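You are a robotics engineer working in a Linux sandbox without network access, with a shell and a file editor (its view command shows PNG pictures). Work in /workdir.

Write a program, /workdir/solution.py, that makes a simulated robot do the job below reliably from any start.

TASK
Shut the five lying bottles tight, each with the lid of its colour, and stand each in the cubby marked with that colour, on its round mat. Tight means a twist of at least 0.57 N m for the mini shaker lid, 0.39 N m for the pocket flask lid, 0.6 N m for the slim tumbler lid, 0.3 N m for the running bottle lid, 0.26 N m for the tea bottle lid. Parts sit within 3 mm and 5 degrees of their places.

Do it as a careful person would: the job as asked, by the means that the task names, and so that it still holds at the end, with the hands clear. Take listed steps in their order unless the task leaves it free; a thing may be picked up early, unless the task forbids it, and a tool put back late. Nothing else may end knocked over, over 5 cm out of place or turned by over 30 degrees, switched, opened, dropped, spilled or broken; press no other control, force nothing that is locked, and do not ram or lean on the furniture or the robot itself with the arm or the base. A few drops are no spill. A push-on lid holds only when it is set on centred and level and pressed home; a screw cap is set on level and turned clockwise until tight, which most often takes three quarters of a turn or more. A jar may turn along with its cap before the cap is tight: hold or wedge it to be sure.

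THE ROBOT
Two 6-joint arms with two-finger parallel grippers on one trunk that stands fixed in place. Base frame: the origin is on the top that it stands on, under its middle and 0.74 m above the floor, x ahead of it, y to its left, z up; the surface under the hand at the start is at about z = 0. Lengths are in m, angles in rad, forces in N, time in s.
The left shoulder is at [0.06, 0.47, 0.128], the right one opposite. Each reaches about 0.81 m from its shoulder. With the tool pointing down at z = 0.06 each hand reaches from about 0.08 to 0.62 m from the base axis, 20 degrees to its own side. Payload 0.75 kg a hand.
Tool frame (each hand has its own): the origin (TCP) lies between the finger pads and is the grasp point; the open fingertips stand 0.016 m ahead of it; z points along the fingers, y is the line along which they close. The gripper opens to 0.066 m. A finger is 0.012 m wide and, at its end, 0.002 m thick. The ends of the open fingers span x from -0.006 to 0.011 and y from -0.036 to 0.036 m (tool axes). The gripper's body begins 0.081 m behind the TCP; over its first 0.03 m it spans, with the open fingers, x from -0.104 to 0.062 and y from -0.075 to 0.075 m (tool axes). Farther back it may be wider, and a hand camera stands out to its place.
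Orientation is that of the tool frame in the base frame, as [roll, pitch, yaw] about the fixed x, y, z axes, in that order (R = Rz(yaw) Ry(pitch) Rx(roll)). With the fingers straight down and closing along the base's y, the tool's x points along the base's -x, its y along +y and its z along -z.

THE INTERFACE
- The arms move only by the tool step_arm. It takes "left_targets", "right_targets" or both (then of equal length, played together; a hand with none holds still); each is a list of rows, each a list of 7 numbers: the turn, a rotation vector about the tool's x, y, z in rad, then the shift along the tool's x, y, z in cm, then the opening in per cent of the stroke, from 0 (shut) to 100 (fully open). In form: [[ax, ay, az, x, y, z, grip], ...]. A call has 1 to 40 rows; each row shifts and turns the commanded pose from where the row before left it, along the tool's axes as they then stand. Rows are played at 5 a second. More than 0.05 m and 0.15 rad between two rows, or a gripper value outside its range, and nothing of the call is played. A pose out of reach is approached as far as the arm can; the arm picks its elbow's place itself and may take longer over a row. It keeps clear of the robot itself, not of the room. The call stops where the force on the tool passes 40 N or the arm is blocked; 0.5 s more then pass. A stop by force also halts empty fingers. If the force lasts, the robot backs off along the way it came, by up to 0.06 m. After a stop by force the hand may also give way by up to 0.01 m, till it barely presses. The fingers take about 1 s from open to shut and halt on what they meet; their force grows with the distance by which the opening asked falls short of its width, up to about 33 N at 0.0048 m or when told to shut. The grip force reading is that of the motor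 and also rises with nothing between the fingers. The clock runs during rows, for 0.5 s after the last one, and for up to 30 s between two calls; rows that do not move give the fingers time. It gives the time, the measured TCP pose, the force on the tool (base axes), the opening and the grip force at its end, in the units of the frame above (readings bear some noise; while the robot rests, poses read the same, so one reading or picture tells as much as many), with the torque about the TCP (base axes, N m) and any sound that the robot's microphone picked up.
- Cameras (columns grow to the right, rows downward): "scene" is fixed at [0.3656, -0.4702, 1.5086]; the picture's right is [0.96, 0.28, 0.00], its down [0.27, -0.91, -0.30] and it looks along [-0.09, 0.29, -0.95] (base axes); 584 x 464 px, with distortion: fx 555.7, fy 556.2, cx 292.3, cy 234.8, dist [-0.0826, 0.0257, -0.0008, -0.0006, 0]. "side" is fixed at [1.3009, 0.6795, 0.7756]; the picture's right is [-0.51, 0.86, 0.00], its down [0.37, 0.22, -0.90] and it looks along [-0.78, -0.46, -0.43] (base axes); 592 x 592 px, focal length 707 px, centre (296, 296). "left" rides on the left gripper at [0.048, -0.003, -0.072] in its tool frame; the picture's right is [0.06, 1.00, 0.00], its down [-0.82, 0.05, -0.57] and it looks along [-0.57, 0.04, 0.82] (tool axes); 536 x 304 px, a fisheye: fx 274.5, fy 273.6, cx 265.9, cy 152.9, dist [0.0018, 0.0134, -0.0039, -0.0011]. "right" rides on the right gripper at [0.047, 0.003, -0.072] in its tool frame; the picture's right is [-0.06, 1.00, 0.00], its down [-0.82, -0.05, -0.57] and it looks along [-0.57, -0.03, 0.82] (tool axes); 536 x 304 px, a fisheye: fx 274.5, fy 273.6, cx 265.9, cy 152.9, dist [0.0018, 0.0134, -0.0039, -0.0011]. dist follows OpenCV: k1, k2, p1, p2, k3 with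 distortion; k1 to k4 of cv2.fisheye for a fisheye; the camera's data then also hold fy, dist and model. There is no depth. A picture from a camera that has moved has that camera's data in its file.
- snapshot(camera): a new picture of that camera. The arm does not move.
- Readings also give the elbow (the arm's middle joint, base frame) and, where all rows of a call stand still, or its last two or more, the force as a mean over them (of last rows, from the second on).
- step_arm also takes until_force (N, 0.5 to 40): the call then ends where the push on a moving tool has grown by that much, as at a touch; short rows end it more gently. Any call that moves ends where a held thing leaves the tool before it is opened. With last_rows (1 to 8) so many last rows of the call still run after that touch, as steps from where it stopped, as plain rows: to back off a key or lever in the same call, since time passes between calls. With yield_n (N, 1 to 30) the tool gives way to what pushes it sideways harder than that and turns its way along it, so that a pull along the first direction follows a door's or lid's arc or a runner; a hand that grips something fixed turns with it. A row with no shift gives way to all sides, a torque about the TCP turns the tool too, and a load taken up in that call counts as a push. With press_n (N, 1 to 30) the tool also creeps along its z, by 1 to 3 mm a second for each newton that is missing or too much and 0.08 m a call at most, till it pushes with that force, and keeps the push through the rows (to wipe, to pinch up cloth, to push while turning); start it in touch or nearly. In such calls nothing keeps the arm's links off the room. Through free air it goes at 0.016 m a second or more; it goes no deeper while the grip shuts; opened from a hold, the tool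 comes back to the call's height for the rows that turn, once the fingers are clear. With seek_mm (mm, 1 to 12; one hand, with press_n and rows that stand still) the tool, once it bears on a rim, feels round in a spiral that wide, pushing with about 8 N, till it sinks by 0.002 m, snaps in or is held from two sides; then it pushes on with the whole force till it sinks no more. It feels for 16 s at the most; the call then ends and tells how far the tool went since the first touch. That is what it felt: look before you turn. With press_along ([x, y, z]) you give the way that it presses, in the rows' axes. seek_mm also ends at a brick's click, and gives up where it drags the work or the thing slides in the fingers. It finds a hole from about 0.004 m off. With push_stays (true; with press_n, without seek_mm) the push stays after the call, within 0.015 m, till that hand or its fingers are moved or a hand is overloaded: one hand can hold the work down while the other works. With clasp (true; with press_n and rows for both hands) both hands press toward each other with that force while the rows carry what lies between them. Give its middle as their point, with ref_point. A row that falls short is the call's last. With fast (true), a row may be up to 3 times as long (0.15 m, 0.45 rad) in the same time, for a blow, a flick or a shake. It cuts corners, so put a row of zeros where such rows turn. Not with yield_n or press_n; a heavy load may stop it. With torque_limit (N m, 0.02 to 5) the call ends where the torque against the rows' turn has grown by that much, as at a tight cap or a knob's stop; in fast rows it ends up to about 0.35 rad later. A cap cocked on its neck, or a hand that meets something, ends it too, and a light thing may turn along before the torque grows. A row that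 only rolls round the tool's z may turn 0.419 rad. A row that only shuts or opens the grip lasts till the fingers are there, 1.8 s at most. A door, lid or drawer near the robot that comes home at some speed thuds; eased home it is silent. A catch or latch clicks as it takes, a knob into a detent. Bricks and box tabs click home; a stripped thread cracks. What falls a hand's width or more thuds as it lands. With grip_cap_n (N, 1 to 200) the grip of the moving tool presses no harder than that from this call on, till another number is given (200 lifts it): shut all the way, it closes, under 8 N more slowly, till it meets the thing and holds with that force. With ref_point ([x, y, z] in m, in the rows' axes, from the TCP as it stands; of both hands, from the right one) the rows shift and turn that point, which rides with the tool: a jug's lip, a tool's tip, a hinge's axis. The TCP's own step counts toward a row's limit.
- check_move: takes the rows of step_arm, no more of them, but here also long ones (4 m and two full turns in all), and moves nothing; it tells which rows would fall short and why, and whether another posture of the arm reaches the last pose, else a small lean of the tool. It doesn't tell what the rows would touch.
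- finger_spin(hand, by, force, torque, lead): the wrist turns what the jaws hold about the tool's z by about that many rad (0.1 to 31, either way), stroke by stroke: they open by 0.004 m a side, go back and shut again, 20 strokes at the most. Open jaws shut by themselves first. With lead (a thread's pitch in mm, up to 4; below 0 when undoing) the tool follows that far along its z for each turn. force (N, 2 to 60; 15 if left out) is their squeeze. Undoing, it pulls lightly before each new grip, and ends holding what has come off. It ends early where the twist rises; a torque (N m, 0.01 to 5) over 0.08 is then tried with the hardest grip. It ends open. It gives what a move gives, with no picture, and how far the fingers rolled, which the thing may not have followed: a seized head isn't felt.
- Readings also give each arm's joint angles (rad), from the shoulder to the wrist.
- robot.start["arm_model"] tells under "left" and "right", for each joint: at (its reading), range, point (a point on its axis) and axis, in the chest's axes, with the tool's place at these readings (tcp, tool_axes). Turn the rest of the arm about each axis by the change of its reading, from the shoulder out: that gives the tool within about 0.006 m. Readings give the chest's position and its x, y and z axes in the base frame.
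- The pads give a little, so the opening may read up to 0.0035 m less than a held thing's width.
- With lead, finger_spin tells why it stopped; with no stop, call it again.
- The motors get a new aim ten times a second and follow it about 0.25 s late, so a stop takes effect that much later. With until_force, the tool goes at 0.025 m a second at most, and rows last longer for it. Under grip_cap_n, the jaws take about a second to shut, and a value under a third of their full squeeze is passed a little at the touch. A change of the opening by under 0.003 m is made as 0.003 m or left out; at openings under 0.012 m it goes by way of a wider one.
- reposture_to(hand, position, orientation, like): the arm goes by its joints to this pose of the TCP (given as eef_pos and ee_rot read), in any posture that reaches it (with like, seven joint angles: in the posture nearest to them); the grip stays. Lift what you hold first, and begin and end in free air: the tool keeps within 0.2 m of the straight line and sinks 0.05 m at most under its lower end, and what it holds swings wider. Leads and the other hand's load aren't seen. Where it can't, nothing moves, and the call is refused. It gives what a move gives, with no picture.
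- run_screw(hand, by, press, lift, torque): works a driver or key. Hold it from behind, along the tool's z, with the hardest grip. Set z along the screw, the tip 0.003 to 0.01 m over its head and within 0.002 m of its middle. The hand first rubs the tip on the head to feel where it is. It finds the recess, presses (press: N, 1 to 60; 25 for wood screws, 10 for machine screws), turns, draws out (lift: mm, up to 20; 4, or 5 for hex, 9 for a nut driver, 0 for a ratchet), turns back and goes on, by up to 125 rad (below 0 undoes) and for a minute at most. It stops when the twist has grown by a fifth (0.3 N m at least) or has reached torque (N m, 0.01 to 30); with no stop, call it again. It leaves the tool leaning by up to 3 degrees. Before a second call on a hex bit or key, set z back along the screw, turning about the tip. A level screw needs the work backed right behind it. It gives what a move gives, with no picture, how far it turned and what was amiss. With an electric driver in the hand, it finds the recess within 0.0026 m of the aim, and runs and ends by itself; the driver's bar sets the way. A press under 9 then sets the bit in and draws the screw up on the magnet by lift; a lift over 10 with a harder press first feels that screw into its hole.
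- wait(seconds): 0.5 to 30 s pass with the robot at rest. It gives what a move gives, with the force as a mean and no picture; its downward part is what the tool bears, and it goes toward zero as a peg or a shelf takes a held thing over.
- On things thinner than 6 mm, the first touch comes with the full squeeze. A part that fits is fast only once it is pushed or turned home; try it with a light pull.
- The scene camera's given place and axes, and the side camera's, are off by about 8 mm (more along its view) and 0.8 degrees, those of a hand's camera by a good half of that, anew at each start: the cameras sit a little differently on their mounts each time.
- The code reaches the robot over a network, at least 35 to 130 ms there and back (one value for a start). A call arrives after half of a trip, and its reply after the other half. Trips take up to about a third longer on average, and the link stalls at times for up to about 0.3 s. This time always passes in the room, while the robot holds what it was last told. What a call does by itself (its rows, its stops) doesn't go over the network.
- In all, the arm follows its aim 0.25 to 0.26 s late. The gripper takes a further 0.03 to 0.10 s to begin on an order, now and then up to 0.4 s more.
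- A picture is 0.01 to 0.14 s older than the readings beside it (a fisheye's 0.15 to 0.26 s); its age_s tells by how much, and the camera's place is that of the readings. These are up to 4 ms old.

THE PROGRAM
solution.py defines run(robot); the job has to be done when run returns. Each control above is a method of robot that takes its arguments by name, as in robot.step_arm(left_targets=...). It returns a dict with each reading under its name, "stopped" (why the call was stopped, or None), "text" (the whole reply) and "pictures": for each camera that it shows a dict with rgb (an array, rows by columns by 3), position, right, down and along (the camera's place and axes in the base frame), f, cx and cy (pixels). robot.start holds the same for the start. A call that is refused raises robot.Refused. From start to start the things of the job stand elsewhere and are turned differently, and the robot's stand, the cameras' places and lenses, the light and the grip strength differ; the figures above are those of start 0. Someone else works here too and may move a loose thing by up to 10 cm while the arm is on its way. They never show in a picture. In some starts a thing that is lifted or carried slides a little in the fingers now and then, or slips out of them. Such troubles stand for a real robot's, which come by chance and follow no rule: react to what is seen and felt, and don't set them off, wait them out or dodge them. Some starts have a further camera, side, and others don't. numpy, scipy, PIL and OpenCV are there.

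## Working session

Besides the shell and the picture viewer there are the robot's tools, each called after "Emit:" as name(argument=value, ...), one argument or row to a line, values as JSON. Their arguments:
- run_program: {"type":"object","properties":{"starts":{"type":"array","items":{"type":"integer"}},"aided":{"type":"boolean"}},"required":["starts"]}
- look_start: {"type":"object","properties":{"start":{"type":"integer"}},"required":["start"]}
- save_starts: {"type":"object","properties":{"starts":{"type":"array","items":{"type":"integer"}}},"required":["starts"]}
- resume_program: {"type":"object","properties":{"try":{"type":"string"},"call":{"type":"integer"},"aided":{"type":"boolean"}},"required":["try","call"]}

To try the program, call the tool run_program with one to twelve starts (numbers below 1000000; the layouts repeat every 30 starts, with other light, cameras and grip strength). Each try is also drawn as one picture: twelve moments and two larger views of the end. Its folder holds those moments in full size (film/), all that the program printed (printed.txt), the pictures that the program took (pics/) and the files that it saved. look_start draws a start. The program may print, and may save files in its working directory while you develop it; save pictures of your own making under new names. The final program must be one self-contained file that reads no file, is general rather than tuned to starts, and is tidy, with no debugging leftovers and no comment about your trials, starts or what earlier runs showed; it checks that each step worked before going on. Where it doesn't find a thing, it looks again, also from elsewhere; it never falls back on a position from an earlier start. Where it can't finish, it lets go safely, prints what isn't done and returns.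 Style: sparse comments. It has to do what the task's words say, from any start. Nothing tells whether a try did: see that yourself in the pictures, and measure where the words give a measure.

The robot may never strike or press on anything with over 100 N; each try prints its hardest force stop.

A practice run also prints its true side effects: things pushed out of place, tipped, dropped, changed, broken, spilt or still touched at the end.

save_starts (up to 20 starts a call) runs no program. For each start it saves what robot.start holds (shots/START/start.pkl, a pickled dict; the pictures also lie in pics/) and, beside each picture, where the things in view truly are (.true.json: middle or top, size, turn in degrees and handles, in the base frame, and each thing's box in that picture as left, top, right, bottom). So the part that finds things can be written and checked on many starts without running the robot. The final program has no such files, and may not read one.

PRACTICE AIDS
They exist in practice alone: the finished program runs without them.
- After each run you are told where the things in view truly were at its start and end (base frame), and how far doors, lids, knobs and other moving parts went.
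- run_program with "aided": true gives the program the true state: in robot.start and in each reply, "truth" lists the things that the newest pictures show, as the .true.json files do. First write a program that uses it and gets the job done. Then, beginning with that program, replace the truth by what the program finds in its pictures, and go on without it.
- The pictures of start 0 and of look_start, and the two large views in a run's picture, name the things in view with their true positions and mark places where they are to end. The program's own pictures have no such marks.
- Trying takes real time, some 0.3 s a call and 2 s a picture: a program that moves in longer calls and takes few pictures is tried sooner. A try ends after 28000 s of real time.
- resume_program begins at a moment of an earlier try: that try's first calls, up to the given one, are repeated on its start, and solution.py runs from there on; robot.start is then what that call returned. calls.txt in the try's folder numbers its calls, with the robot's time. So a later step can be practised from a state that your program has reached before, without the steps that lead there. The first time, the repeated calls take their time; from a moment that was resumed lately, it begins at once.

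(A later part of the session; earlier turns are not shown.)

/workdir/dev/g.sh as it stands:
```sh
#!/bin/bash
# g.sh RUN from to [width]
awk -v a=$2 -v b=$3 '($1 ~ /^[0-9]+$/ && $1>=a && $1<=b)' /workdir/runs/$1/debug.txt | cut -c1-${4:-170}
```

```bash
cd /workdir; cat src/30_world.py; cat src/55_plans.py
```

```text
# ---------------------------------------------------------------- estimate of the scene

def about(point):
    """Maps a twist about the base origin to the same twist about point."""
    M = np.eye(6)
    M[3:, :3] = np.cross(point, np.eye(3))
    return M


class Belief:
    """Mean and covariance of all that is estimated."""

    def __init__(self):
        self.x, self.P = np.zeros(0), np.zeros((0, 0))

    def add(self, sigma):
        slots = len(self.x) + np.arange(len(sigma))
        self.x, self.P = np.pad(self.x, (0, len(sigma))), np.pad(self.P, (0, len(sigma)))
        self.loosen(slots, sigma)
        return slots

    def copy(self):
        return self.x.copy(), self.P.copy()

    def restore(self, copy):
        self.x, self.P = (a.copy() for a in copy)

    def loosen(self, slots, sigma, keep=1.0):
        keep = np.broadcast_to(keep, len(slots))
        self.x[slots] *= keep
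        self.P[slots] *= keep[:, None]
        self.P[:, slots] *= keep
        self.P[slots, slots] += np.square(sigma)

    def learn(self, J, miss, sigma, gate=np.inf):
        """Takes in a measurement, unless it lies more than gate deviations off."""
        trust = np.linalg.inv(J @ self.P @ J.T + np.eye(len(J)) * np.square(sigma))
        if miss @ trust @ miss < gate ** 2:
            gain = self.P @ J.T @ trust
            self.x, self.P = self.x + gain @ miss, self.P - gain @ J @ self.P


class Frame:
    """An uncertain pose, fixed in the room or riding on a parent; sigma lists three turns, then three shifts."""

    def __init__(self, belief, T, sigma, parent=None, shape=None):
        self.belief, self.slots, self.shape = belief, belief.add(np.zeros(6)), shape
        self.put(T, sigma, parent)

    def put(self, T, sigma, parent=None, pivot=None):
        self.rest, self.parent, self.pivot = T, parent, T[:3, 3] if pivot is None else pivot
        self.belief.loosen(self.slots, sigma, 0.0)

    def loosen(self, sigma):
        self.belief.loosen(self.slots, sigma)

    @property
    def local(self):
        x = self.belief.x[self.slots]
        return pose(rotation(x[:3]), self.pivot + x[3:]) @ shift(-self.pivot) @ self.rest

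    @property
    def T(self):
        return self.parent.T @ self.local if self.parent else self.local

    def motion(self):
        """The twist of this frame for a change of each estimated number."""
        J = self.parent.motion() if self.parent else np.zeros((6, len(self.belief.x)))
        base = self.parent.T if self.parent else np.eye(4)
        pivot = apply(base, self.pivot + self.belief.x[self.slots[3:]])
        J[:, self.slots] += about(-pivot) @ np.kron(np.eye(2), base[:3, :3])
        return J


def drift(frame, other, point):
    """How a point of a frame moves against another frame for a change of each estimated number."""
    return (about(point) @ (frame.motion() - other.motion()))[3:]


class Linkage:
    """Where an arm truly is: its readings plus fixed offsets, the play of the gears and a rest that wanders."""
    OFFSET = np.array([0.6, 1, 1, 1.5, 2, 3]) * DEG
    WANDER = np.array([0.12, 0.12, 0.15, 0.15, 0.2, 0.2]) * DEG
    PLAY = np.array([0.17, 0, 0, 0, 0, 0]) * DEG
    PLAY_SIGMA = np.array([0.15, 0.1, 0.1, 0.15, 0.15, 0.2]) * DEG

    def __init__(self, belief, side, reading):
        self.belief, self.side = belief, side
        self.offset, self.wander, self.play = (belief.add(s) for s in (self.OFFSET, self.WANDER, self.PLAY_SIGMA))
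        belief.x[self.play] = self.PLAY
        self.read, self.flank = read_joints(reading, side), np.zeros(6)

    def advance(self, postures):
        for q in postures:
            step = q - self.read
            self.flank = np.clip(self.flank + step / (0.3 * DEG), -1, 1)
            keep = np.exp(-np.abs(step) / 0.15 - np.abs(step[:5]).sum() / 0.6)
            self.belief.loosen(self.wander, self.WANDER * np.sqrt(1 - keep ** 2), keep)
            self.read = q

    @property
    def error(self):
        x = self.belief.x
        return x[self.offset] + x[self.wander] - self.flank * x[self.play]

    @property
    def q(self):
        return self.read + self.error

    @property
    def T(self):
        return forward(self.side, self.q)

    def motion(self):
        J, screws = np.zeros((6, len(self.belief.x))), joint_screws(self.side, self.q)
        J[:, self.offset] = J[:, self.wander] = screws
        J[:, self.play] = -screws * self.flank
        return J


def unhidden(eye, points, scenery, tint=None):
    """Which points nothing hides from eye; given a tint, also with nothing of that tint behind them."""
    free, distance = np.ones(len(points), bool), np.linalg.norm(points - eye, axis=1)
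    for T, shape in scenery:
        sight = apply(inverse(T), eye), unit(points - eye) @ T[:3, :3]
        free &= (shape.depth(*sight) > distance - 0.002) & np.logical_not(shape.blends(*sight, tint))
    return free


class Sighting:
    """The colour borders of one thing as measured in one picture."""
    MISFIT = np.array([0.15 * DEG] * 3 + [0.00025] * 3)

    def __init__(self, view, camera, thing, scenery, reach=None):
        belief, Tc, To = thing.belief, camera.T, thing.T
        M, centre = inverse(Tc) @ To, apply(To, thing.shape.middle)
        self.J = about(centre) @ (thing.motion() - camera.motion())
        racks = [(inverse(other.T) @ Tc, other.shape) for other in scenery if other.shape.tint == 'wood']
        scenery = [(other.T, other.shape) for other in scenery if other is not thing]
        parts = []
        for tint, points, normals in thing.shape.outline(inverse(M)[:3, 3], view.f):
            seen = view.inside(view.project(apply(M, points)))
            if seen.any():
                seen[seen] = unhidden(Tc[:3, 3], apply(To, points[seen]), scenery, tint)
            if seen.any():
                points = apply(M, points[seen])
                shady = sum(np.isfinite(rack.depth(T[:3, 3], unit(points) @ T[:3, :3].T)) for T, rack in racks)
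                parts.append((points, normals[seen] @ M[:3, :3].T, tint, shady))
        self.count = sum(len(part[0]) for part in parts)
        if self.count < 6:
            self.count = self.support = self.against = 0
            return
        points, normals = (np.vstack([part[k] for part in parts]) for k in (0, 1))
        zoom = view.f / np.linalg.norm(points, axis=1, keepdims=True)
        pull = normals @ Tc[:3, :3].T * zoom
        self.A = np.c_[np.cross(apply(Tc, points) - centre, pull), pull]
        self.noise = np.hypot(0.5, 0.0003 * np.median(zoom))
        self.least = 8 * np.sqrt(0.5 * self.noise)
        spread = np.sqrt(np.einsum('ij,jk,ik->i', self.A, self.J @ belief.P @ self.J.T, self.A).max())
        self.reach = float(np.clip(3 * spread + 2 if reach is None else reach, self.least, 45))
        rim, telling = 0, np.ones(self.count)
        if isinstance(thing.shape, Solid):
            rim = 0.3 * np.median(zoom) * thing.shape.radius * (self.reach < 2.5 * self.least)
            if thing.shape.height > 0.1:
                telling = 1.0 * (np.abs(unit(points) @ M[:3, 2]) < 0.87)  # seen end on, a side mirrors the room
        self.miss, self.sure = map(np.concatenate, zip(*[view.edges(*part, self.reach, rim) for part in parts]))
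        inner, outer = view.across(points, normals, [-3, 5 * self.noise])[0].swapaxes(0, 1)
        tint = parts[-1][2]
        if tint == 'cream':
            telling = telling * (inner.max(-1) < 0.98 * view.glare)  # overexposed, it looks like the table
        wrong = np.maximum(telling * likeness(inner, 'grey'), likeness(outer, tint) * (len(parts) == 1))
        self.support = self.sure @ (np.abs(self.miss) < 2.4 * self.noise)
        self.against = wrong @ (self.sure < 0.3) + (telling * self.sure) @ (np.abs(self.miss) > 3.5 * self.noise)
        self.pixels = view.project(points)

    @property
    def doubtful(self):
        return self.against > 4 + 0.4 * self.support or self.support < 0.35 * self.count - 8

    @property
    def refuted(self):
        return self.against > max(15, 2 * self.support, 0.4 * self.count)

    def information(self, change, scale):
        scale = max(scale, 1.5 * self.noise)
        weight = self.sure / (1 + ((self.miss - self.A @ (self.J @ change)) / scale) ** 2) / (scale / 1.5) ** 2
        A = np.c_[self.A, self.miss]
        swell = weight @ A  # all borders may be seen too far out or in together
        N = A.T @ (weight[:, None] * A) - np.outer(swell, swell) / (weight.sum() + self.noise ** -2)
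        N = np.linalg.solve(np.eye(6) + N[:6, :6] * self.MISFIT ** 2, N[:6])
        return self.J.T @ N[:, :6] @ self.J, self.J.T @ N[:, 6]


def fit(view, camera, things, scenery=()):
    """Moves the belief till the things' outlines match the picture; gives the sightings."""
    belief = camera.belief
    prior, P = belief.x.copy(), belief.P
    sightings = {t: s for t in things for s in [Sighting(view, camera, t, scenery)] if s.count}
    settled = 0
    while sightings and settled < 2:
        settled += all(s.reach < 1.1 * s.least for s in sightings.values())
        change = np.zeros(len(prior))
        for share in (0.5, 0.25, 0.15):
            H, g = map(sum, zip(*[s.information(change, share * s.reach) for s in sightings.values()]))
            P = np.linalg.solve(np.eye(len(prior)) + belief.P @ H, belief.P)
            change = prior + P @ (g + H @ (belief.x - prior)) - belief.x
        belief.x = belief.x + change
        sightings = {t: s for t, old in sightings.items()
                     for s in [Sighting(view, camera, t, scenery, 0.6 * old.reach)] if s.count}
    belief.P = (P + P.T) / 2
    return sightings




# ---------------------------------------------------------------- plans
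# A grip is a tool pose in a round thing's frame; it heads along the frame's x, which may be twirled at will.

HEADINGS = np.arange(24) * 15 * DEG
SWEEP = np.linspace(90, -90, 7) * DEG  # headings of a screwing stroke that keep the hand's bulge off the rack
FEASIBLE, ROOMY, HOVER = 0.002, 0.005, 0.008


def grip_at(height, pitch, camera_on_top=False, short=0.0):
    return aim([0, 0, height], 0, pitch * DEG, np.pi * camera_on_top) @ shift(-Z * short)


def crown_grip(thing):
    """From straight above, on a lid."""
    return grip_at(thing.model.skirt + thing.model.seat * thing.capped - 0.003, 90)


def holding_grips(bottle):
    return [grip_at(bottle.model.bottle.height - 0.055, pitch) for pitch in (3, 10)]


def shelving_grip(bottle, pitch):
    """Under the shoulder, and with the fingertips only, since a cubby is narrow."""
    return grip_at(bottle.model.shoulder - 0.009, pitch, True, 0.006)


def carrying_grips(thing):
    if thing.is_lid:
        return [grip_at(thing.model.skirt - 0.004, pitch, top) for pitch in (90, 70, 50) for top in (False, True)]
    if not thing.capped or thing.lean == LYING:
        return [grip_at(thing.shape.height / 2 + rise, pitch, top)
                for rise in (0.015, 0.035) for pitch in (10, 25) for top in (False, True)]
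    return [crown_grip(thing)] + [grip_at(0.1, pitch, top) for pitch in (15, 40) for top in (False, True)]


def release_width(thing, grip):
    return thing.shape.girth(grip[2, 3]) + 0.006


def rate_stand(world, side, thing, grip, poses, ignore=(), other_arm=False, there=False):
    """How well an arm can set a thing at these poses, or take it if it is there already."""
    ignore, tools = [thing, *ignore], poses @ grip
    empty = world.space(side, ignore, OPEN, None, other_arm)
    loaded = empty if there else world.space(side, ignore, OPEN, (inverse(grip), thing.shape), other_arm)
    scores = loaded.rating(tools)
    good = scores > 0
    scores[good] = np.min([scores[good], empty.rating(tools[good] @ shift(-Z * 0.045), 0.55),
                           loaded.rating(shift(Z * 0.025) @ tools[good], 0.55)], 0)
    return scores


def plan_pick(world, side, thing, grip, other_arm=False):
    """The best way for the thing's x to point when it is gripped, and its rating."""
    toward = -Z[None] if thing.lean == LYING else level(HEADINGS)
    scores = rate_stand(world, side, thing, grip, twirled(thing.T, toward), (), other_arm, True)
    return scores.max(), toward[scores.argmax()]


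def plan_shutting(world, bottle):
    """Which arm holds the bottle, by which grip and where, while the other screws the lid on."""
    model, lid = bottle.model, None if bottle.capped else world.lids[bottle.model.tint]
    best = (-1, None)
    for holder, screwer in OTHER.items():
        picks = [(plan_pick(world, holder, bottle, grip)[0], grip) for grip in holding_grips(bottle)]
        fetch = plan_pick(world, screwer, lid, crown_grip(lid))[0] if lid else 1
        if min(fetch, max(score for score, _ in picks)) < FEASIBLE:
            continue
        x, y = grid(np.arange(0.3, 0.44, 0.01), np.arange(-0.02, 0.13, 0.01) * SIDE[screwer])
        above = world.space(screwer, [bottle, lid])
        strokes = np.min([above.rating(placed(x, y, 0, SWEEP[:, None]) @ grip_at(height + model.skirt, 90), stretch)
                          for height, stretch in ((model.seat, 0.75), (model.seat + 0.035, 0.55))], (0, 1))
        k, heading = grid(np.flatnonzero(strokes > 0), np.arange(70, 171, 10) * DEG * SIDE[screwer])
        k = k.astype(int)
        poses = placed(x[k], y[k], 0, heading)
        for pick, grip in picks if len(k) else ():
            scores = np.minimum(strokes[k], rate_stand(world, holder, bottle, grip, poses, [lid]))
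            score = min(scores.max(), min(pick, fetch) + ROOMY * (not bottle.setbacks)) if pick >= FEASIBLE else -1
            best = max(best, (score, (bottle, holder, grip, poses[scores.argmax()])), key=lambda plan: plan[0])
    return best


def lane(place, grip, way, shares):
    """Tool poses from a bottle's place in a cubby (share 0) out to the open (share 1)."""
    swing, dip, rise = way
    out = placed(-0.085 * shares, 0, rise * shares)
    return place @ turn(2, swing * shares ** 1.5) @ out @ grip @ turn(1, -dip * shares)


def cubby(world, bottle, heading):
    return world.rack.T @ placed(*world.rack.shape.mat(bottle.model.tint), np.pi + heading)


def porch_free(world, bottle):
    """Whether nothing but its own parts lies in front of a bottle's cubby."""
    porch = apply(cubby(world, bottle, 0), [-0.085, 0, 0.04])
    return all(t.shape.distance(apply(inverse(t.T), porch)) > 0.04 for t in world.things if t.model is not bottle.model)


def plan_lane(world, side, bottle, grip, place, loaded):
    """The best way into a cubby with the bottle, or out of it with the fingers just clear of it."""
    if loaded:
        space = world.space(side, [bottle], bottle.shape.girth(grip[2, 3]), (inverse(grip), bottle.shape))
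    else:
        space = world.space(side, [bottle], release_width(bottle, grip))
    space.berth, shares = 0.008, np.linspace(0, 1, 9)
    ways = grid(np.array([0, -20, 20, -40, 40]) * DEG, np.array([0, 8, 16]) * DEG, [0.012, 0.03]).T
    poses = np.array([lane(place, grip, way, shares) for way in ways])
    spare = 0.01 * (shares - 0.5).clip(0)  # the outer end is reached less exactly
    ratings, lagging = (space.rating(shift(Z * high) @ poses, 0.6) - spare for high in (0, 0.008))
    scores = np.minimum(ratings, lagging + 0.001).min(1) + 0.1 * ratings[:, -1] - np.abs(ways) @ [0.001, 0.003, 0]
    return ratings[scores.argmax()].min(), ways[scores.argmax()]


def cubby_room(world, side, bottle, grip, heading):
    """How much room there is to carry a bottle into its cubby at this heading, and to come out without it."""
    return min(plan_lane(world, side, bottle, grip, shift(Z * height) @ cubby(world, bottle, heading), loaded)[0]
               for height, loaded in ((0, False), (HOVER, True)))


def plan_shelving(world, bottle):
    """Which arm stands a shut bottle in its cubby, by which grip and heading; there a tight fit has to do."""
    finals, headings = [], np.arange(-12, 13, 1) * DEG
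    places = placed(0, 0, np.array([[0], [HOVER]])) @ cubby(world, bottle, headings)
    for side, pitch in itertools.product(SIDE, np.arange(14, 35, 2)):
        grip = shelving_grip(bottle, pitch)
        space = world.space(side, [bottle], release_width(bottle, grip), (inverse(grip), bottle.shape))
        scores = space.rating(places @ grip).min(0) - 0.002 * np.abs(headings) - 0.00005 * abs(pitch - 24)
        if scores.max() > -ROOMY:
            pick = 1 if world.floor(bottle.middle) else plan_pick(world, side, bottle, grip)[0]
            finals += [(min(scores[k] + ROOMY, pick), side, grip, headings[k]) for k in np.argsort(-scores)[:3]]
    best = (-1, None)
    for score, side, grip, heading in sorted(finals, key=lambda final: -final[0]):
        if score > max(best[0], 0):
            score = min(score, cubby_room(world, side, bottle, grip, heading) + ROOMY)
        best = max(best, (score, (bottle, side, grip, heading)), key=lambda plan: plan[0])
    return best


def free_spots(world, thing):
    """Places on the table for a thing, and how well each keeps it out of the way."""
    x, y = grid(np.arange(0.2, 0.48, 0.03), np.arange(-0.6, 0.61, 0.03))
    points = np.c_[x, y, 0 * x + 0.02]
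    room = np.min([t.shape.distance(apply(inverse(t.T), points)) for t in [world.rack, *world.things] if t is not thing], 0)
    room -= thing.shape.radius
    ahead, aside, _ = apply(inverse(world.rack.T), points).T
    if thing.is_lid:
        merit = np.minimum(room, 0.05) + np.minimum(np.abs(y), 0.25) / 2 + np.minimum(ahead, 0.15) / 4
    else:
        merit = np.minimum(room, 0.12) + np.minimum(np.abs(aside), 0.47) / 2
    on_table = (ahead < 0.265) & (np.abs(aside) < 0.595)
    usable = on_table & (room > 0.025) & ((ahead > 0) | (np.abs(aside) > Rack.HALF))
    return x[usable], y[usable], merit[usable]


def plan_spot(world, side, thing, grip, other_arm=False):
    """Where an arm best stands a thing, so that the arm that needs it next can take it."""
    x, y, merit = free_spots(world, thing)
    if thing.is_lid:
        user, next_grip = 'left' if world.bottles[thing.model.tint].middle[1] < 0 else 'right', crown_grip(thing)
    elif thing.tight:
        user, next_grip = 'left' if cubby(world, thing, 0)[1, 3] > -0.03 else 'right', shelving_grip(thing, 24)
    else:
        user, next_grip = side, holding_grips(thing)[-1]
    poses = placed(x[:, None], y[:, None], 0, HEADINGS[::2])
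    wanted = rate_stand(world, user, thing, next_grip, poses).max(1, initial=-1)
    merit = 0.3 * (wanted > 0) + merit + 4 * wanted.clip(0)
    scores = rate_stand(world, side, thing, grip, poses, (), other_arm)
    value = np.where(scores > FEASIBLE, 4 * scores + merit[:, None], -1)
    return (value.max(), poses.reshape(-1, 4, 4)[value.argmax()]) if value.size else (-1, None)


def plan_moving(world, thing):
    """Which arm moves a thing out of the way and by which grip, and where it would go."""
    best = (-1, None, None)
    for side in SIDE:
        picks = [(plan_pick(world, side, thing, grip)[0] - 0.003 * abs(grip[0, 2]), grip) for grip in carrying_grips(thing)]
        for score, grip in sorted(picks, key=lambda pick: -pick[0])[:2]:
            if score > 0:
                value, spot = plan_spot(world, side, thing, grip)
                best = max(best, (value + 4 * score, (thing, side, grip), spot), key=lambda plan: plan[0])
    return best
```

```bash
cd /workdir/dev; grep -n -E "STEP|Setback|Not|event" ../runs/031_start50015/debug.txt | cut -c1-200 | head -50; echo; sh g.sh 031_start50015 200 360 190 | grep -v glide | tail -120
```

```text
11:18 STEP shut gr l 45.8 
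77:96 STEP shelve grS r 189.1 
111:129 STEP shut pi r 249.5 
238:274 STEP shelve piS l 498.2 
321:353 Setback: the left arm cannot go straight there
342:356 Setback: no place for the mini shaker
355:357 Setback: no place for the mini shaker
381:378 STEP shut or r 675.0 
452:460 STEP shelve orS r 831.0 
466:474 Not: injected drop of orS row 5 of 14
469:476 Setback: the tea bottle has slipped in the fingers
508:504 STEP shelve orS r 926.2 
553:545 STEP move piS l 988.2 
579:569 Setback: the mini shaker meets nothing to stand on
608:592 STEP shut bl l 1083.4 
694:695 STEP shelve blS r 1267.1 
796:780 STEP shut cr r 1396.4 
854:838   event None stopped in row 2 (left hand): it sank and bears again, or is held from two sides; the commanded pose is now the measured one
880:874 STEP shelve crS l 1559.1 
913:905 STEP shelve piS l 1612.5 
946:936 Setback: the mini shaker is not where it should be
976:956 STEP move piS l 1699.5 
1005:982 Setback: the mini shaker meets nothing to stand on
1034:1005 STEP shelve piS l 1791.4 
1048:1017 Setback: the mini shaker has slipped in the fingers
1080:1031 Setback: the mini shaker meets nothing to stand on
1106:1052 STEP shelve piS l 1877.2 
1161:1103 Setback: the mini shaker has slipped in the fingers
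1192:1116 Setback: the mini shaker meets nothing to stand on
1212:1122 Not done: the mini shaker is not on its mat.

200 look left d0.3 rack:24/0 pi*:13/0(7,-4,-140|178d) bl:13/0(8,-5,-0) piL*:47/3(4,-4,0|2d) crL:11/1(6,-5,0) orL:16/1(5,-7,-0) 
205   seek
209 look left d1.8 rack:20/0 pi*:16/0(8,-6,-139|178d) bl:11/0(7,-5,-0) piL*:50/0(4,-4,-2) crL:7/1(6,-5,0) 
211 look left d0.5 rack:23/0 pi*:12/0(7,-5,-136|179d) bl:15/0(7,-5,-0) piL*:42/6(4,-5,-1) crL:13/1(6,-5,0) orL:12/0(5,-7,0) 
217 look left d0.7 rack:24/0 pi*:16/0(7,-6,-135|178d) bl:12/0(7,-5,-0) piL*:48/4(5,-4,-0|2d) crL:13/2(6,-5,0) orL:12/0(5,-7,-0) 
223 > screw left piS
230   roll 3.13 of 3.14 {'torque_limit': 0.15}  tw 0.08 hw 51.5 turned 0.0 
237   roll 3.14 of 3.14 {'torque_limit': 0.15}  tw 0.15 hw 51.5 turned 3.1 
242   roll 0.07 of 3.14 {'torque_limit': 0.15} STOP tw -0.11 hw 50.9 turned 6.3 
250   roll 0.28 of 0.30 {'torque_limit': 0.6839999999999999}  tw 0.56 hw 50.9 turned 6.3 
252 > release right
254 look right d1.2 piS:45/0(5,-6,-146|180d) 
254 > close_on right piS
267   roll 0.03 of 0.30 {'torque_limit': 0.6668999999999999} STOP tw -0.08 hw 51.5 turned 6.3 
268   roll 0.03 of 0.07 {}  tw 1.05 hw 51.5 turned 6.3 
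270 > release right
273 look right d0.7 piS:56/12(4,-13,-146|180d) orL:2/9(5,-7,-0) 
273 > next_step
274 look scene d0.6 bl:43/1(8,-4,-0) cr:11/1(0,-5,0) or:24/0(2,-4,-0) orL:51/0(6,-5,-0) 
274 STEP shelve piS l 498.2 
275 > pick left piS
277 look left d2.8 rack:28/2 piS:73/18(4,-7,-146|180d) crL:15/0(4,-3,0) 
279 look left d0.5 rack:23/1 piS:67/30(4,-7,-146|180d) crL:16/0(4,-4,0) 
283 look left d0.3 piS:49/64(4,-7,-146|180d) 
283 > close_on left piS
287   slip piS [12.7  1.7]
287 look left d0.7 piS*:86/3(4,-5,-131|179d) 
287 > lower left
291 > release left
295 look left d0.6 rack:32/3 piS:62/26(3,-8,-146|180d) crL:28/1(4,-3,0) 
297 look left d0.8 rack:28/4 piS:71/28(3,-7,-146|180d) crL:19/0(3,-3,0) 
300 look left d0.2 piS:38/65(3,-7,-146|180d) crL:8/0(3,-3,0) 
300 > close_on left piS
307   slip piS [12.3  1.9]
307 look left d0.4 piS*:87/2(3,-6,-131|180d) 
307 > lower left
311 > release left
315 look left d0.6 rack:33/0 piS:66/24(4,-8,-146|180d) crL:28/1(3,-3,0) 
317 look left d0.5 rack:27/3 piS:67/29(3,-8,-146|180d) crL:19/0(3,-3,0) 
320 look left d0.2 piS:45/65(3,-8,-146|180d) 
320 > close_on left piS
327   slip piS [14.8  1.8]
327 look left d0.6 piS*:90/1(3,-6,-130|180d) 
327 > carry_in left
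329 look left d1.3 rack:27/1 piS*:106/0(3,-4,-129|178d) crL:8/0(4,-3,0) 
336 look left d0.3 piS*:107/3(3,-4,-130|178d) 
338 look left d0.5 piS*:121/5(2,-3,-129|178d) 
344 > seat left
345 look left d0.0 rack:6/9 piS*:17/22(-44,-3,-136|154d) 
347 > lower left
348   off piS held [-1.5 -0.7]
353   slip piS [ 2.8 26.7]
353 look left d0.3 piS*:84/17(2,-3,-126|127d) 
353 Setback: the left arm cannot go straight there
353 Traceback (most recent call last):
353 > let_go
353 > free_hand right
354 > free_hand left
356 > put_aside left
356 Setback: no place for the mini shaker
356 Traceback (most recent call last):
356 > free_hand left
357 > put_aside left
357 Setback: no place for the mini shaker
357 Traceback (most recent call last):
357 > free_hand left
358 > put_down_here left
359 > release left
```

```bash
cd /workdir/dev; sh g.sh 031_start50015 0 200 230 | grep -v glide | grep -E "pi|STEP|survey" | head -70; ls ../runs/031_start50015 | head -20; ls ../runs/031_start50015/pics | head -30
```

```text
0 > survey
3 look scene d1.3 pi:60/2(133,-5,-0|180d) bl:46/1(-8,2,-0) cr:36/2(-11,-0,0) gr:47/1(-9,1,-1) or:39/3(-11,1,-0) piL:27/0(-9,0,0) blL:51/0(-10,0,0) crL:24/2(-9,1,0) grL:27/0(-11,1,0) orL:54/0(-10,0,0) 
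5 look left d2.7 bl:64/0(-6,-1,-0) gr:93/0(-7,-0,-1) piL:11/0(-8,2,-0) crL:8/0(-8,2,0) 
7 look left d4.1 bl:53/1(4,-7,-0) gr:35/0(3,-7,-1) piL:19/0(3,-7,-0) blL:31/0(3,-9,0) crL:24/1(3,-6,0) grL:23/0(3,-8,0) orL:52/0(3,-7,0) 
9 look left d5.7 rack:174/0 pi:23/3(149,-11,-0|179d) bl:44/0(8,-5,-0) cr:15/2(5,-5,0) gr:13/0(8,-5,-1) or:22/2(5,0,-0|2d) crL:19/0(7,-5,0) orL:27/0(7,-6,0) 
12 look right d6.8 rack:31/0 pi:8/17(143,-12,-0|179d) cr:30/0(1,-6,0) or:69/0(-1,-5,-0) 
14 look right d1.3 pi:40/11(142,-12,-0|179d) bl:20/0(7,-7,-0) cr:18/0(-0,-5,0) or:36/0(-2,-4,-0) piL:21/0(3,-7,-0) blL:50/3(1,-7,0) grL:26/0(2,-8,0) orL:51/0(5,-8,0) 
18 look scene d1.4 pi:59/4(143,-12,-0|180d) bl:44/1(8,-5,-0) cr:36/2(1,-6,0) gr:47/1(8,-6,-1) or:40/2(0,-6,-0) piL:26/0(4,-7,-0) blL:51/0(2,-7,0) crL:23/2(6,-6,0) grL:27/0(2,-7,0) orL:54/0(5,-8,0) 
18 STEP shut gr l 45.8 
18 > pick right grL
20 look right d0.3 cr:10/0(2,-6,0) piL:20/0(4,-7,-0) blL:13/0(3,-6,0) grL:55/0(3,-7,0) 
22 look right d0.3 cr:8/0(1,-6,0) piL:20/0(4,-7,-0) blL:10/0(3,-6,0) grL:56/2(3,-7,0) 
24 look right d0.6 piL:21/0(3,-7,-0) blL:19/0(2,-6,0) grL:57/0(3,-6,0) 
32 look right d0.7 piL:26/0(3,-7,-0) blL:16/0(2,-5,0) grL*:61/2(3,-7,-1) 
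33 > pick left gr
56 look left d0.6 pi:7/2(143,-12,-0|180d) cr:14/1(2,-5,0) gr:79/6(3,-4,0) or:19/2(0,-5,-0) 
63 look right d1.5 rack:31/0 pi:13/2(143,-10,-0|179d) bl:8/0(5,-5,-0) cr:8/0(1,-5,0) gr*:14/0(4,-5,2) grL*:40/0(2,-5,1) 
95 look left d0.9 pi:13/6(143,-9,-0|179d) cr:13/1(1,-5,0) grS:99/1(4,-3,0) or:20/9(0,-4,-0|2d) 
96 look scene d0.7 pi:49/5(143,-12,-0|179d) bl:21/0(7,-5,-0) cr:28/0(2,-4,0) or:40/2(-0,-4,-0) piL:9/0(5,-8,-0) blL:40/0(3,-6,0) 
96 STEP shelve grS r 189.1 
97 > pick right grS
99 look right d0.2 rack:55/0 bl:62/1(7,-6,-0) grS:71/7(4,-5,-0) piL:27/0(4,-6,-0) blL:39/0(3,-6,0) 
101 look right d1.1 rack:53/1 bl:56/0(7,-6,-0) grS:73/6(3,-5,-0) piL:24/0(4,-5,-0) blL:27/0(3,-6,0) 
104 look right d0.6 rack:31/0 bl:52/1(7,-6,-0) grS:112/5(4,-5,-0) piL:29/0(4,-6,-0) 
110 look right d0.3 rack:31/0 bl:51/1(8,-6,-0) grS*:102/1(3,-5,-1) piL:15/0(4,-6,-0) 
129 look scene d1.2 pi:18/0(144,-7,-0|179d) bl:44/1(8,-4,-0) cr:10/0(-0,-4,0) or:8/0(-6,-1,-0|3d) piL:27/0(5,-6,-0) blL:45/2(3,-6,0) crL:24/1(7,-5,0) orL:54/0(6,-7,-0) 
129 STEP shut pi r 249.5 
130 > pick left piL
132 look left d1.2 piL:60/0(3,-5,-0) blL:28/1(2,-5,0) crL:15/1(7,-5,0) 
134 look left d0.5 piL:65/0(3,-5,-0) blL:21/0(2,-5,0) crL:17/0(6,-5,0) 
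137 look left d0.2 piL:40/5(3,-5,-0) 
137 > close_on left piL
145 look left d0.6 piL*:67/2(4,-5,-0) blL:8/1(2,-5,0) crL:12/0(5,-5,0) 
146 > pick right pi
149 look right d1.4 pi:62/16(141,-12,-0|179d) or:29/0(-0,-2,-0) 
151 look right d1.0 pi:55/21(142,-12,-0|179d) or:33/0(1,-2,-0) 
154 look right d1.6 pi:60/17(141,-12,-0|179d) 
154 > close_on right pi
159   slip pi [6.7 1.5]
159 look right d1.0 pi*:49/2(128,-9,0|180d) or:15/0(1,-1,-0) 
168 look right d1.4 pi:60/21(143,-11,-0|179d) or:28/0(1,-2,-0) 
170 look right d0.5 pi:61/27(142,-12,-0|179d) or:32/1(1,-2,-0) 
174 look right d2.0 pi:57/22(142,-12,-0|179d) 
174 > close_on right pi
180 look right d0.3 pi*:48/4(136,-11,-1|179d) or:15/0(2,-1,-0) 
182   slip pi [7.9 1.8]
182 look right d0.0 pi*:69/10(5,-13,-140|179d) 
190 look right d4.5 pi:72/11(3,-6,-146|180d) 
190 > close_on right pi
193 > set_on left pi piL
195 look left d1.7 rack:20/0 pi*:20/1(8,-5,-143|178d) bl:10/0(8,-4,-0) piL*:49/1(4,-4,-1) 
197 look left d0.7 rack:24/0 pi*:12/3(8,-4,-141|178d) bl:13/0(8,-5,-0) piL*:43/4(4,-5,0) crL:12/1(6,-5,0) orL:18/1(5,-7,0) 
200 look left d0.3 rack:24/0 pi*:13/0(7,-4,-140|178d) bl:13/0(8,-5,-0) piL*:47/3(4,-4,0|2d) crL:11/1(6,-5,0) orL:16/1(5,-7,-0) 
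calls.txt
dbg_003.npy
dbg_005.npy
dbg_007.npy
dbg_009.npy
dbg_012.npy
dbg_014.npy
dbg_016.npy
dbg_018.npy
dbg_020.npy
dbg_022.npy
dbg_024.npy
dbg_032.npy
dbg_035.npy
dbg_037.npy
dbg_040.npy
dbg_046.npy
dbg_049.npy
dbg_056.npy
dbg_063.npy
000_left.json
000_left.png
000_right.json
000_right.png
000_scene.json
000_scene.png
000_side.json
000_side.png
005_scene.json
005_scene.png
008_left.json
008_left.png
010_left.json
010_left.png
013_left.json
013_left.png
017_right.json
017_right.png
019_right.json
019_right.png
022_right.json
022_right.png
024_scene.json
024_scene.png
027_right.json
027_right.png
029_right.json
029_right.png
031_right.json
031_right.png
```

```bash
cd /workdir; cat src/50_scene.py
```

```text
# ---------------------------------------------------------------- finding and following things

UPRIGHT, LYING, OVERTURNED = 0, np.pi / 2, np.pi  # how far the axis of a resting thing leans
CIRCLE = level(np.arange(12) * np.pi / 6)


def resting(shape, lean, x, y, yaw, floor=0.0):
    """Poses of a thing at rest with its middle over x, y; its top points toward yaw when it lies."""
    height = shape.radius if lean == LYING else shape.height / 2
    return placed(x, y, floor + height, yaw) @ turn(1, lean) @ shift(-shape.middle)


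class Thing(Frame):
    def __init__(self, belief, model, shape, lean):
        super().__init__(belief, resting(shape, lean, 0, 0, 0), np.zeros(6), shape=shape)
        self.model = model
        self.facing = self.moves = self.setbacks = self.turned = 0
        self.found = self.tight = self.shelved = False

    @property
    def is_lid(self):
        return self.shape is self.model.lid

    @property
    def capped(self):
        return self.shape is self.model.shut

    @property
    def name(self):
        return self.model.name + ' lid' * self.is_lid

    @property
    def two_faced(self):
        """Whether the outline hardly tells the foot from the top."""
        return self.capped or self.model.steel and not self.is_lid

    @property
    def middle(self):
        return apply(self.T, self.shape.middle)

    @property
    def lean(self):
        return (UPRIGHT, LYING, OVERTURNED)[int(round(angle_between(self.T[:3, 2], Z) / LYING))]

    def rest_at(self, T, sigma):
        self.put(T, [0, 0, 0.1 * (abs(T[2, 2]) < 0.5), sigma, sigma, 0], pivot=apply(T, self.shape.middle))
        self.found = True

    def slipped(self, grip, allowed=0.005):
        distance, angle = apart(inverse(self.local), grip)
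        return distance > allowed or angle > 17 * allowed

    def slips(self):
        """Poses in the hand to which it may have slid or swung."""
        T, down = self.local, unit(-self.parent.T[2, :3] * [1, 0, 1])
        slides = [shift(slide * down) @ T for slide in np.arange(0, 0.045, 0.007)]
        return slides + [turn(1, swing) @ T for swing in (-0.45, -0.28, -0.12, 0.12, 0.28, 0.45)]

    def slip_to(self, T):
        self.put(T, [0.3 * DEG, 2.5 * DEG, 0.3 * DEG, 0.003, 0.0003, 0.003], self.parent, np.zeros(3))

    def unsettle(self, by=0.008):
        """Allows for a shift between the fingers, or for a push along the table."""
        if self.parent:
            self.loosen(by * np.array([1, 12, 1, 0.75, 0.06, 0.75]))
        else:
            self.loosen(by * np.array([0, 0, 12 * (self.lean == LYING), 1, 1, 0]))


class World:
    TABLE = np.arange(0.1, 0.54, 0.006), np.arange(-0.7, 0.7, 0.006)

    def __init__(self, robot):
        self.robot, self.reading, self.belief = robot, robot.start, Belief()
        self.arms = {side: Arm(self, side) for side in SIDE}
        self.bottles = {tint: Thing(self.belief, m, m.bottle, LYING) for tint, m in MODELS.items()}
        self.lids = {tint: Thing(self.belief, m, m.lid, UPRIGHT) for tint, m in MODELS.items()}
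        self.rack = Frame(self.belief, np.eye(4), np.zeros(6), shape=Rack([]))
        self.nudge = 0.0  # how far the fingers may push low things aside
        self.cameras, self.views = {}, {name: View(picture) for name, picture in robot.start['pictures'].items()}
        for name, view in self.views.items():
            if name in SIDE:
                tool, mount = self.arms[name].tool, inverse(read_pose(self.reading, name)) @ view.stated
                self.cameras[name] = Frame(self.belief, mount, [0.3 * DEG] * 3 + [0.005] * 3, tool)
                fit(view, self.cameras[name], [tool])
            else:
                pivot = Frame(self.belief, shift(0.35 * X), [0.5 * DEG] * 3 + [0.02, 0.02, 0.012])
                self.cameras[name] = Frame(self.belief, inverse(pivot.T) @ view.stated, np.zeros(6), pivot)

    @property
    def wanted(self):
        return [*self.bottles.values(), *(lid for tint, lid in self.lids.items() if not self.bottles[tint].capped)]

    @property
    def things(self):
        return [thing for thing in self.wanted if thing.found]

    @property
    def scenery(self):
        return [self.rack, *self.things, *(Balls(*arm.spheres()) for arm in self.arms.values())]

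    def space(self, side, ignore=(), width=OPEN, load=None, other_arm=False):
        things = [(t.T, t.shape, Space.SLACK + self.nudge * (t.middle[2] < 0.04)) for t in self.things if t not in ignore]
        return Space(side, width, self.rack, things, other_arm and self.arms[OTHER[side]].spheres(), load)

    def floor(self, points):
        """The height of the table or the cubbies' floor under points."""
        return self.rack.shape.floor(apply(inverse(self.rack.T), points))

    def borne(self, thing):
        return thing.lean == UPRIGHT and thing.T[2, 3] < self.floor(thing.middle) + 0.004

    def come_to_rest(self, thing, sigma):
        """Takes a thing that has left the fingers to rest right under where it was held."""
        tool, lean, axis = thing.parent, thing.lean, thing.T[:3, 2]
        spot = thing.T[:3, 3] if lean == UPRIGHT else thing.middle
        yaw = bearing(thing.T[:3, 2 if lean == LYING else 0])
        thing.rest_at(resting(thing.shape, lean, *spot[:2], yaw, self.floor(spot)), 0.1)
        rocking = 0.08 * angle_between(axis, thing.T[:3, 2])
        self.belief.learn(drift(thing, tool, spot)[:2], np.zeros(2), sigma + rocking)

    def centre(self, frame, thing, height, axes):
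        """Takes in that a frame sits on a thing's axis, as far as these of its own axes go."""
        point, across = apply(thing.T, Z * height), frame.T[:3, axes].T
        thing.loosen([0.2 * DEG, 0.5 * DEG, 0.2 * DEG, 0.0005, 0.0002, 0.0005])
        self.belief.learn(across @ drift(thing, frame, point), across @ (frame.T[:3, 3] - point), 0.0008)

    def snapshot(self, name):
        picture = self.robot.snapshot(camera=name)['pictures'][name]
        self.views[name] = View(picture, self.views[name].white)

    def colours(self, name, points):
        """What the newest picture shows at these points; black outside it."""
        view = self.views[name]
        px = view.project(apply(inverse(self.cameras[name].T), points.reshape(-1, 3)))
        inside = view.inside(px)
        px = np.where(inside[:, None], px, 0).round().astype(int)
        return (view.image[px[:, 1], px[:, 0]] * inside[:, None]).reshape(points.shape)

    def find_rack(self, name):
        """Looks for the top board with its five tags, and reads their order."""
        along, across = grid([0.008, 0.027], np.linspace(-0.028, 0.028, 3))
        tags = np.array([np.c_[along, across + k * Rack.PITCH, along * 0 + Rack.TOP] for k in range(-2, 3)])
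        along, across = grid([-0.048, -0.008], np.linspace(-0.318, 0.318, 16))
        board = np.c_[along, across, along * 0 + Rack.TOP]
        x, y, yaw = grid(np.arange(0.08, 0.36, 0.007), np.arange(-0.2, 0.2, 0.008), np.arange(-12, 13, 3) * DEG)
        poses = placed(x, y, 0, yaw)
        colours = self.colours(name, apply(poses, board))
        wooden = (likeness(colours, 'wood') - likeness(colours, 'grey')).mean(1)
        likely = np.argsort(-wooden)[:3000]
        colours = self.colours(name, apply(poses[likely], tags.reshape(-1, 3)))
        tinted = np.array([likeness(colours, tint).reshape(-1, 5, 6).mean(2) for tint in MODELS])
        orders = np.array(list(itertools.permutations(range(5))))
        match = tinted[orders, :, range(5)].mean(1) + wooden[likely]
        order, best = np.unravel_index(match.argmax(), match.shape)
        if (tinted[orders[order], best, range(5)] > 0.4).sum() < 2:
            return False
        self.rack.shape = Rack([list(MODELS)[k] for k in orders[order]])
        self.rack.put(poses[likely[best]], [0, 0, 2 * DEG, 0.1, 0.1, 0])
        self.align(name, self.rack, self.rack.T[:3, 3])
        fit(self.views[name], self.cameras[name], [self.rack])
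        self.rack.loosen([0, 0, 0.3 * DEG, 0.005, 0.005, 0])
        return True

    def sight_line(self, name, thing):
        """Two directions across the line of sight to a thing, and how it moves along them with the belief."""
        camera, middle = self.cameras[name], apply(thing.T, thing.shape.middle)
        across = np.linalg.svd([middle - camera.T[:3, 3]])[2][1:]
        return across, across @ drift(thing, camera, middle)

    def align(self, name, thing, point):
        """Takes in that the middle of a thing shows roughly where point does."""
        across, J = self.sight_line(name, thing)
        self.belief.learn(J, across @ (point - apply(thing.T, thing.shape.middle)), 0.004, 4)

    def guesses(self, name, thing, lean, least=0.3):
        """Resting poses in which the thing would cover patches of its colour, the likeliest first."""
        shape, eye = thing.shape, self.cameras[name].T[:3, 3]
        scenery = [(t.T, t.shape) for t in [self.rack, *self.things] if t is not thing]

        def cover(poses, filling):
            points = apply(poses, filling)
            colours = self.colours(name, points)
            tinted = (likeness(colours, shape.tint) + 2 * likeness(colours, shape.tint, True)) / 3
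            tinted[tinted > 0] *= unhidden(eye, points[tinted > 0], scenery, shape.tint)
            return (tinted - likeness(colours, 'grey') / 2).mean(1)

        spots = grid(*self.TABLE, [2 * Rack.FLOOR]).T
        free = self.rack.shape.distance(apply(inverse(self.rack.T), spots)) > 0.01
        free &= (self.floor(spots) == 0) | (thing.capped and lean == UPRIGHT)
        free &= (np.linalg.norm(spots - thing.middle * [1, 1, 0], axis=1) < 0.15) | (not thing.found)
        x, y, floor = *spots[free, :2].T, self.floor(spots[free])
        if not len(x):
            return
        patch = cover(placed(*apply(resting(shape, lean, x, y, 0, floor), shape.middle).T), 0.017 * CIRCLE)
        likely = np.argsort(-patch)[:300]
        k, yaw = grid(likely[patch[likely] > 0.1], np.arange(0, np.pi, 7.5 * DEG) if lean == LYING else [0.0])
        x, y, floor = (a[k.astype(int)] for a in (x, y, floor))
        poses = resting(shape, lean, x, y, yaw, floor)
        centring = shift(shape.middle - Z * shape.painted.mean()) if lean == LYING else np.eye(4)
        scores = cover(poses @ centring, shape.filling())
        for _ in range(2):
            if not len(scores) or scores.max() < least:
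                return
            best = scores.argmax()
            scores[np.hypot(x - x[best], y - y[best]) < 0.03 + shape.height / 2] = 0
            yield poses[best] @ centring

    def neck_shows(self, name, bottle, T):
        """How much the picture shows a neck where pose T has it: bare steel is striped, a lid leaves a groove."""
        model, eye = bottle.model, self.cameras[name].T[:3, 3]
        if bottle.capped:
            heights, radius = model.seat + np.array([-0.012, -0.003, 0.006]), model.bottle.radius - 0.002
        else:
            heights, radius = bottle.shape.height - np.array([0.003, 0.006, 0.009]), model.neck
        h, a = grid(heights, bearing(apply(inverse(T), eye)) + np.linspace(-1, 1, 9))
        points = apply(T, radius * level(a) + Z * h[:, None])
        colours = self.colours(name, points).reshape(3, 9, 3)
        scenery = [(other.T, other.shape) for other in self.scenery if other is not bottle]
        if colours.max(-1).min() == 0 or not unhidden(eye, points, scenery).all():
            return np.nan
        if bottle.capped:
            return np.median(np.abs(np.diff(np.log(colours + 0.03), 2, 0)).max(-1)) / 4
        return np.abs(np.diff(colours.max(-1), 2).mean(0)).mean()

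    def check_facing(self, name, bottle):
        T = bottle.shape.end_for_end(bottle.T)
        bottle.facing += np.nan_to_num(self.neck_shows(name, bottle, bottle.T) - self.neck_shows(name, bottle, T))
        if bottle.facing < 0:
            bottle.facing = -bottle.facing
            self.set_at(name, bottle, T)
            fit(self.views[name], self.cameras[name], [bottle], self.scenery)

    def set_at(self, name, thing, T):
        thing.rest_at(T, 0.1)
        self.align(name, thing, thing.middle)

    def trial(self, name, thing, place):
        """How a thing fits the picture once place() has set it, where, and how far turned; nothing changes."""
        saved, state, axis = self.belief.copy(), dict(vars(thing)), thing.T[:3, 2]
        place()
        seen = fit(self.views[name], self.cameras[name], [thing], self.scenery).get(thing)
        result = seen, thing.local, angle_between(axis, thing.T[:3, 2])
        self.belief.restore(saved)
        vars(thing).update(state)
        return result

    def check_slip(self, name, thing):
        """Takes a held thing to have slid or swung if the picture fits that clearly better."""
        def merit(seen, _, turned):
            return 1.5 * seen.support - seen.against - seen.count / 2 - 20 * turned if seen else 0

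        def slipped(T):
            return self.trial(name, thing, partial(thing.slip_to, T))

        best = max(map(slipped, thing.slips()), key=lambda result: merit(*result))
        if merit(*slipped(best[1])) > 10 + 1.1 * max(0, merit(*self.trial(name, thing, lambda: None))):
            thing.slip_to(best[1])

    def find(self, name, thing, least=0):
        """Sets a thing where the newest picture shows it best, if that scores more than least."""
        options, scores = [thing.unsettle] * thing.found, []
        for lean in (UPRIGHT, LYING):
            for T in self.guesses(name, thing, lean):
                ways = sorted([T, thing.shape.end_for_end(T)], key=lambda way: -way[:3, 2] @ thing.T[:3, 2])
                for T in [T] if lean == UPRIGHT else ways[:1] if thing.two_faced and not thing.capped else ways:
                    options.append(partial(self.set_at, name, thing, T))
        for seen, _, turned in (self.trial(name, thing, place) for place in options):
            good = seen and seen.support > max(24 if name in SIDE else 10, 0.3 * seen.count, 2 * seen.against)
            scores.append((seen.support - seen.against) * (1 if turned < 1 else 0.9 if turned > 2 else 0.6) if good else 0)
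        if max(scores, default=0) <= least:
            return False
        options[int(np.argmax(scores))]()
        thing.facing = 0.05
        return True

    def match(self, name, known):
        """Fits things to the newest picture together, or else one by one, leaving out those that disagree."""
        before, picture = self.belief.copy(), (self.views[name], self.cameras[name])
        seen = fit(*picture, known, self.scenery)
        if any(sighting.doubtful for thing, sighting in seen.items() if thing is not self.rack):
            self.belief.restore(before)
            for thing in sorted(seen, key=lambda thing: -seen[thing].count):
                before = self.belief.copy()
                seen.update(fit(*picture, [thing], self.scenery))
                if seen[thing].doubtful:
                    self.belief.restore(before)
        return seen

    def study(self, name):
        """Corrects the belief by the newest picture, and searches it for what is not where it was."""
        view, camera = self.views[name], self.cameras[name]
        loose = [t for t in self.things if not t.parent and not t.shelved]
        known = [self.rack, *(t for t in self.things if not t.shelved)] if name in SIDE else loose
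        for thing in sorted(loose, key=lambda t: angle_between(t.middle - camera.T[:3, 3], camera.T[:3, 2])):
            J = self.sight_line(name, thing)[1]
            if name not in SIDE:
                thing.unsettle(0.003)
            elif np.trace(J @ self.belief.P @ J.T) > 0.011 ** 2:
                for T in itertools.islice(self.guesses(name, thing, thing.lean, 0.65), 1):
                    self.align(name, thing, apply(T, thing.shape.middle))
            elif thing.lean == UPRIGHT and not thing.is_lid:
                thing.unsettle(0.0005)
        load = name in SIDE and self.arms[name].load
        if load and not self.borne(load):
            self.check_slip(name, load)
        seen = self.match(name, known)
        doubtful = [t for t in loose if t in seen and seen[t].doubtful]
        for thing in self.wanted:
            old = seen[thing] if thing in doubtful else None
            if old or not thing.found:
                least = 1.5 * max(0, old.support - old.against) + 5 if old else 0
                if self.find(name, thing, least) or old and old.support > old.against + 10:
                    seen.update(fit(view, camera, [thing], self.scenery))
                elif old and old.refuted:
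                    thing.found = False
        for thing in self.things:
            if thing in seen and not thing.parent:
                if thing.two_faced and thing.lean == LYING and (name in SIDE or thing.facing < 0.1):
                    self.check_facing(name, thing)
                if name not in SIDE:
                    thing.unsettle(0.003)
        return seen

    def look(self, name):
        self.snapshot(name)
        return self.study(name)
```

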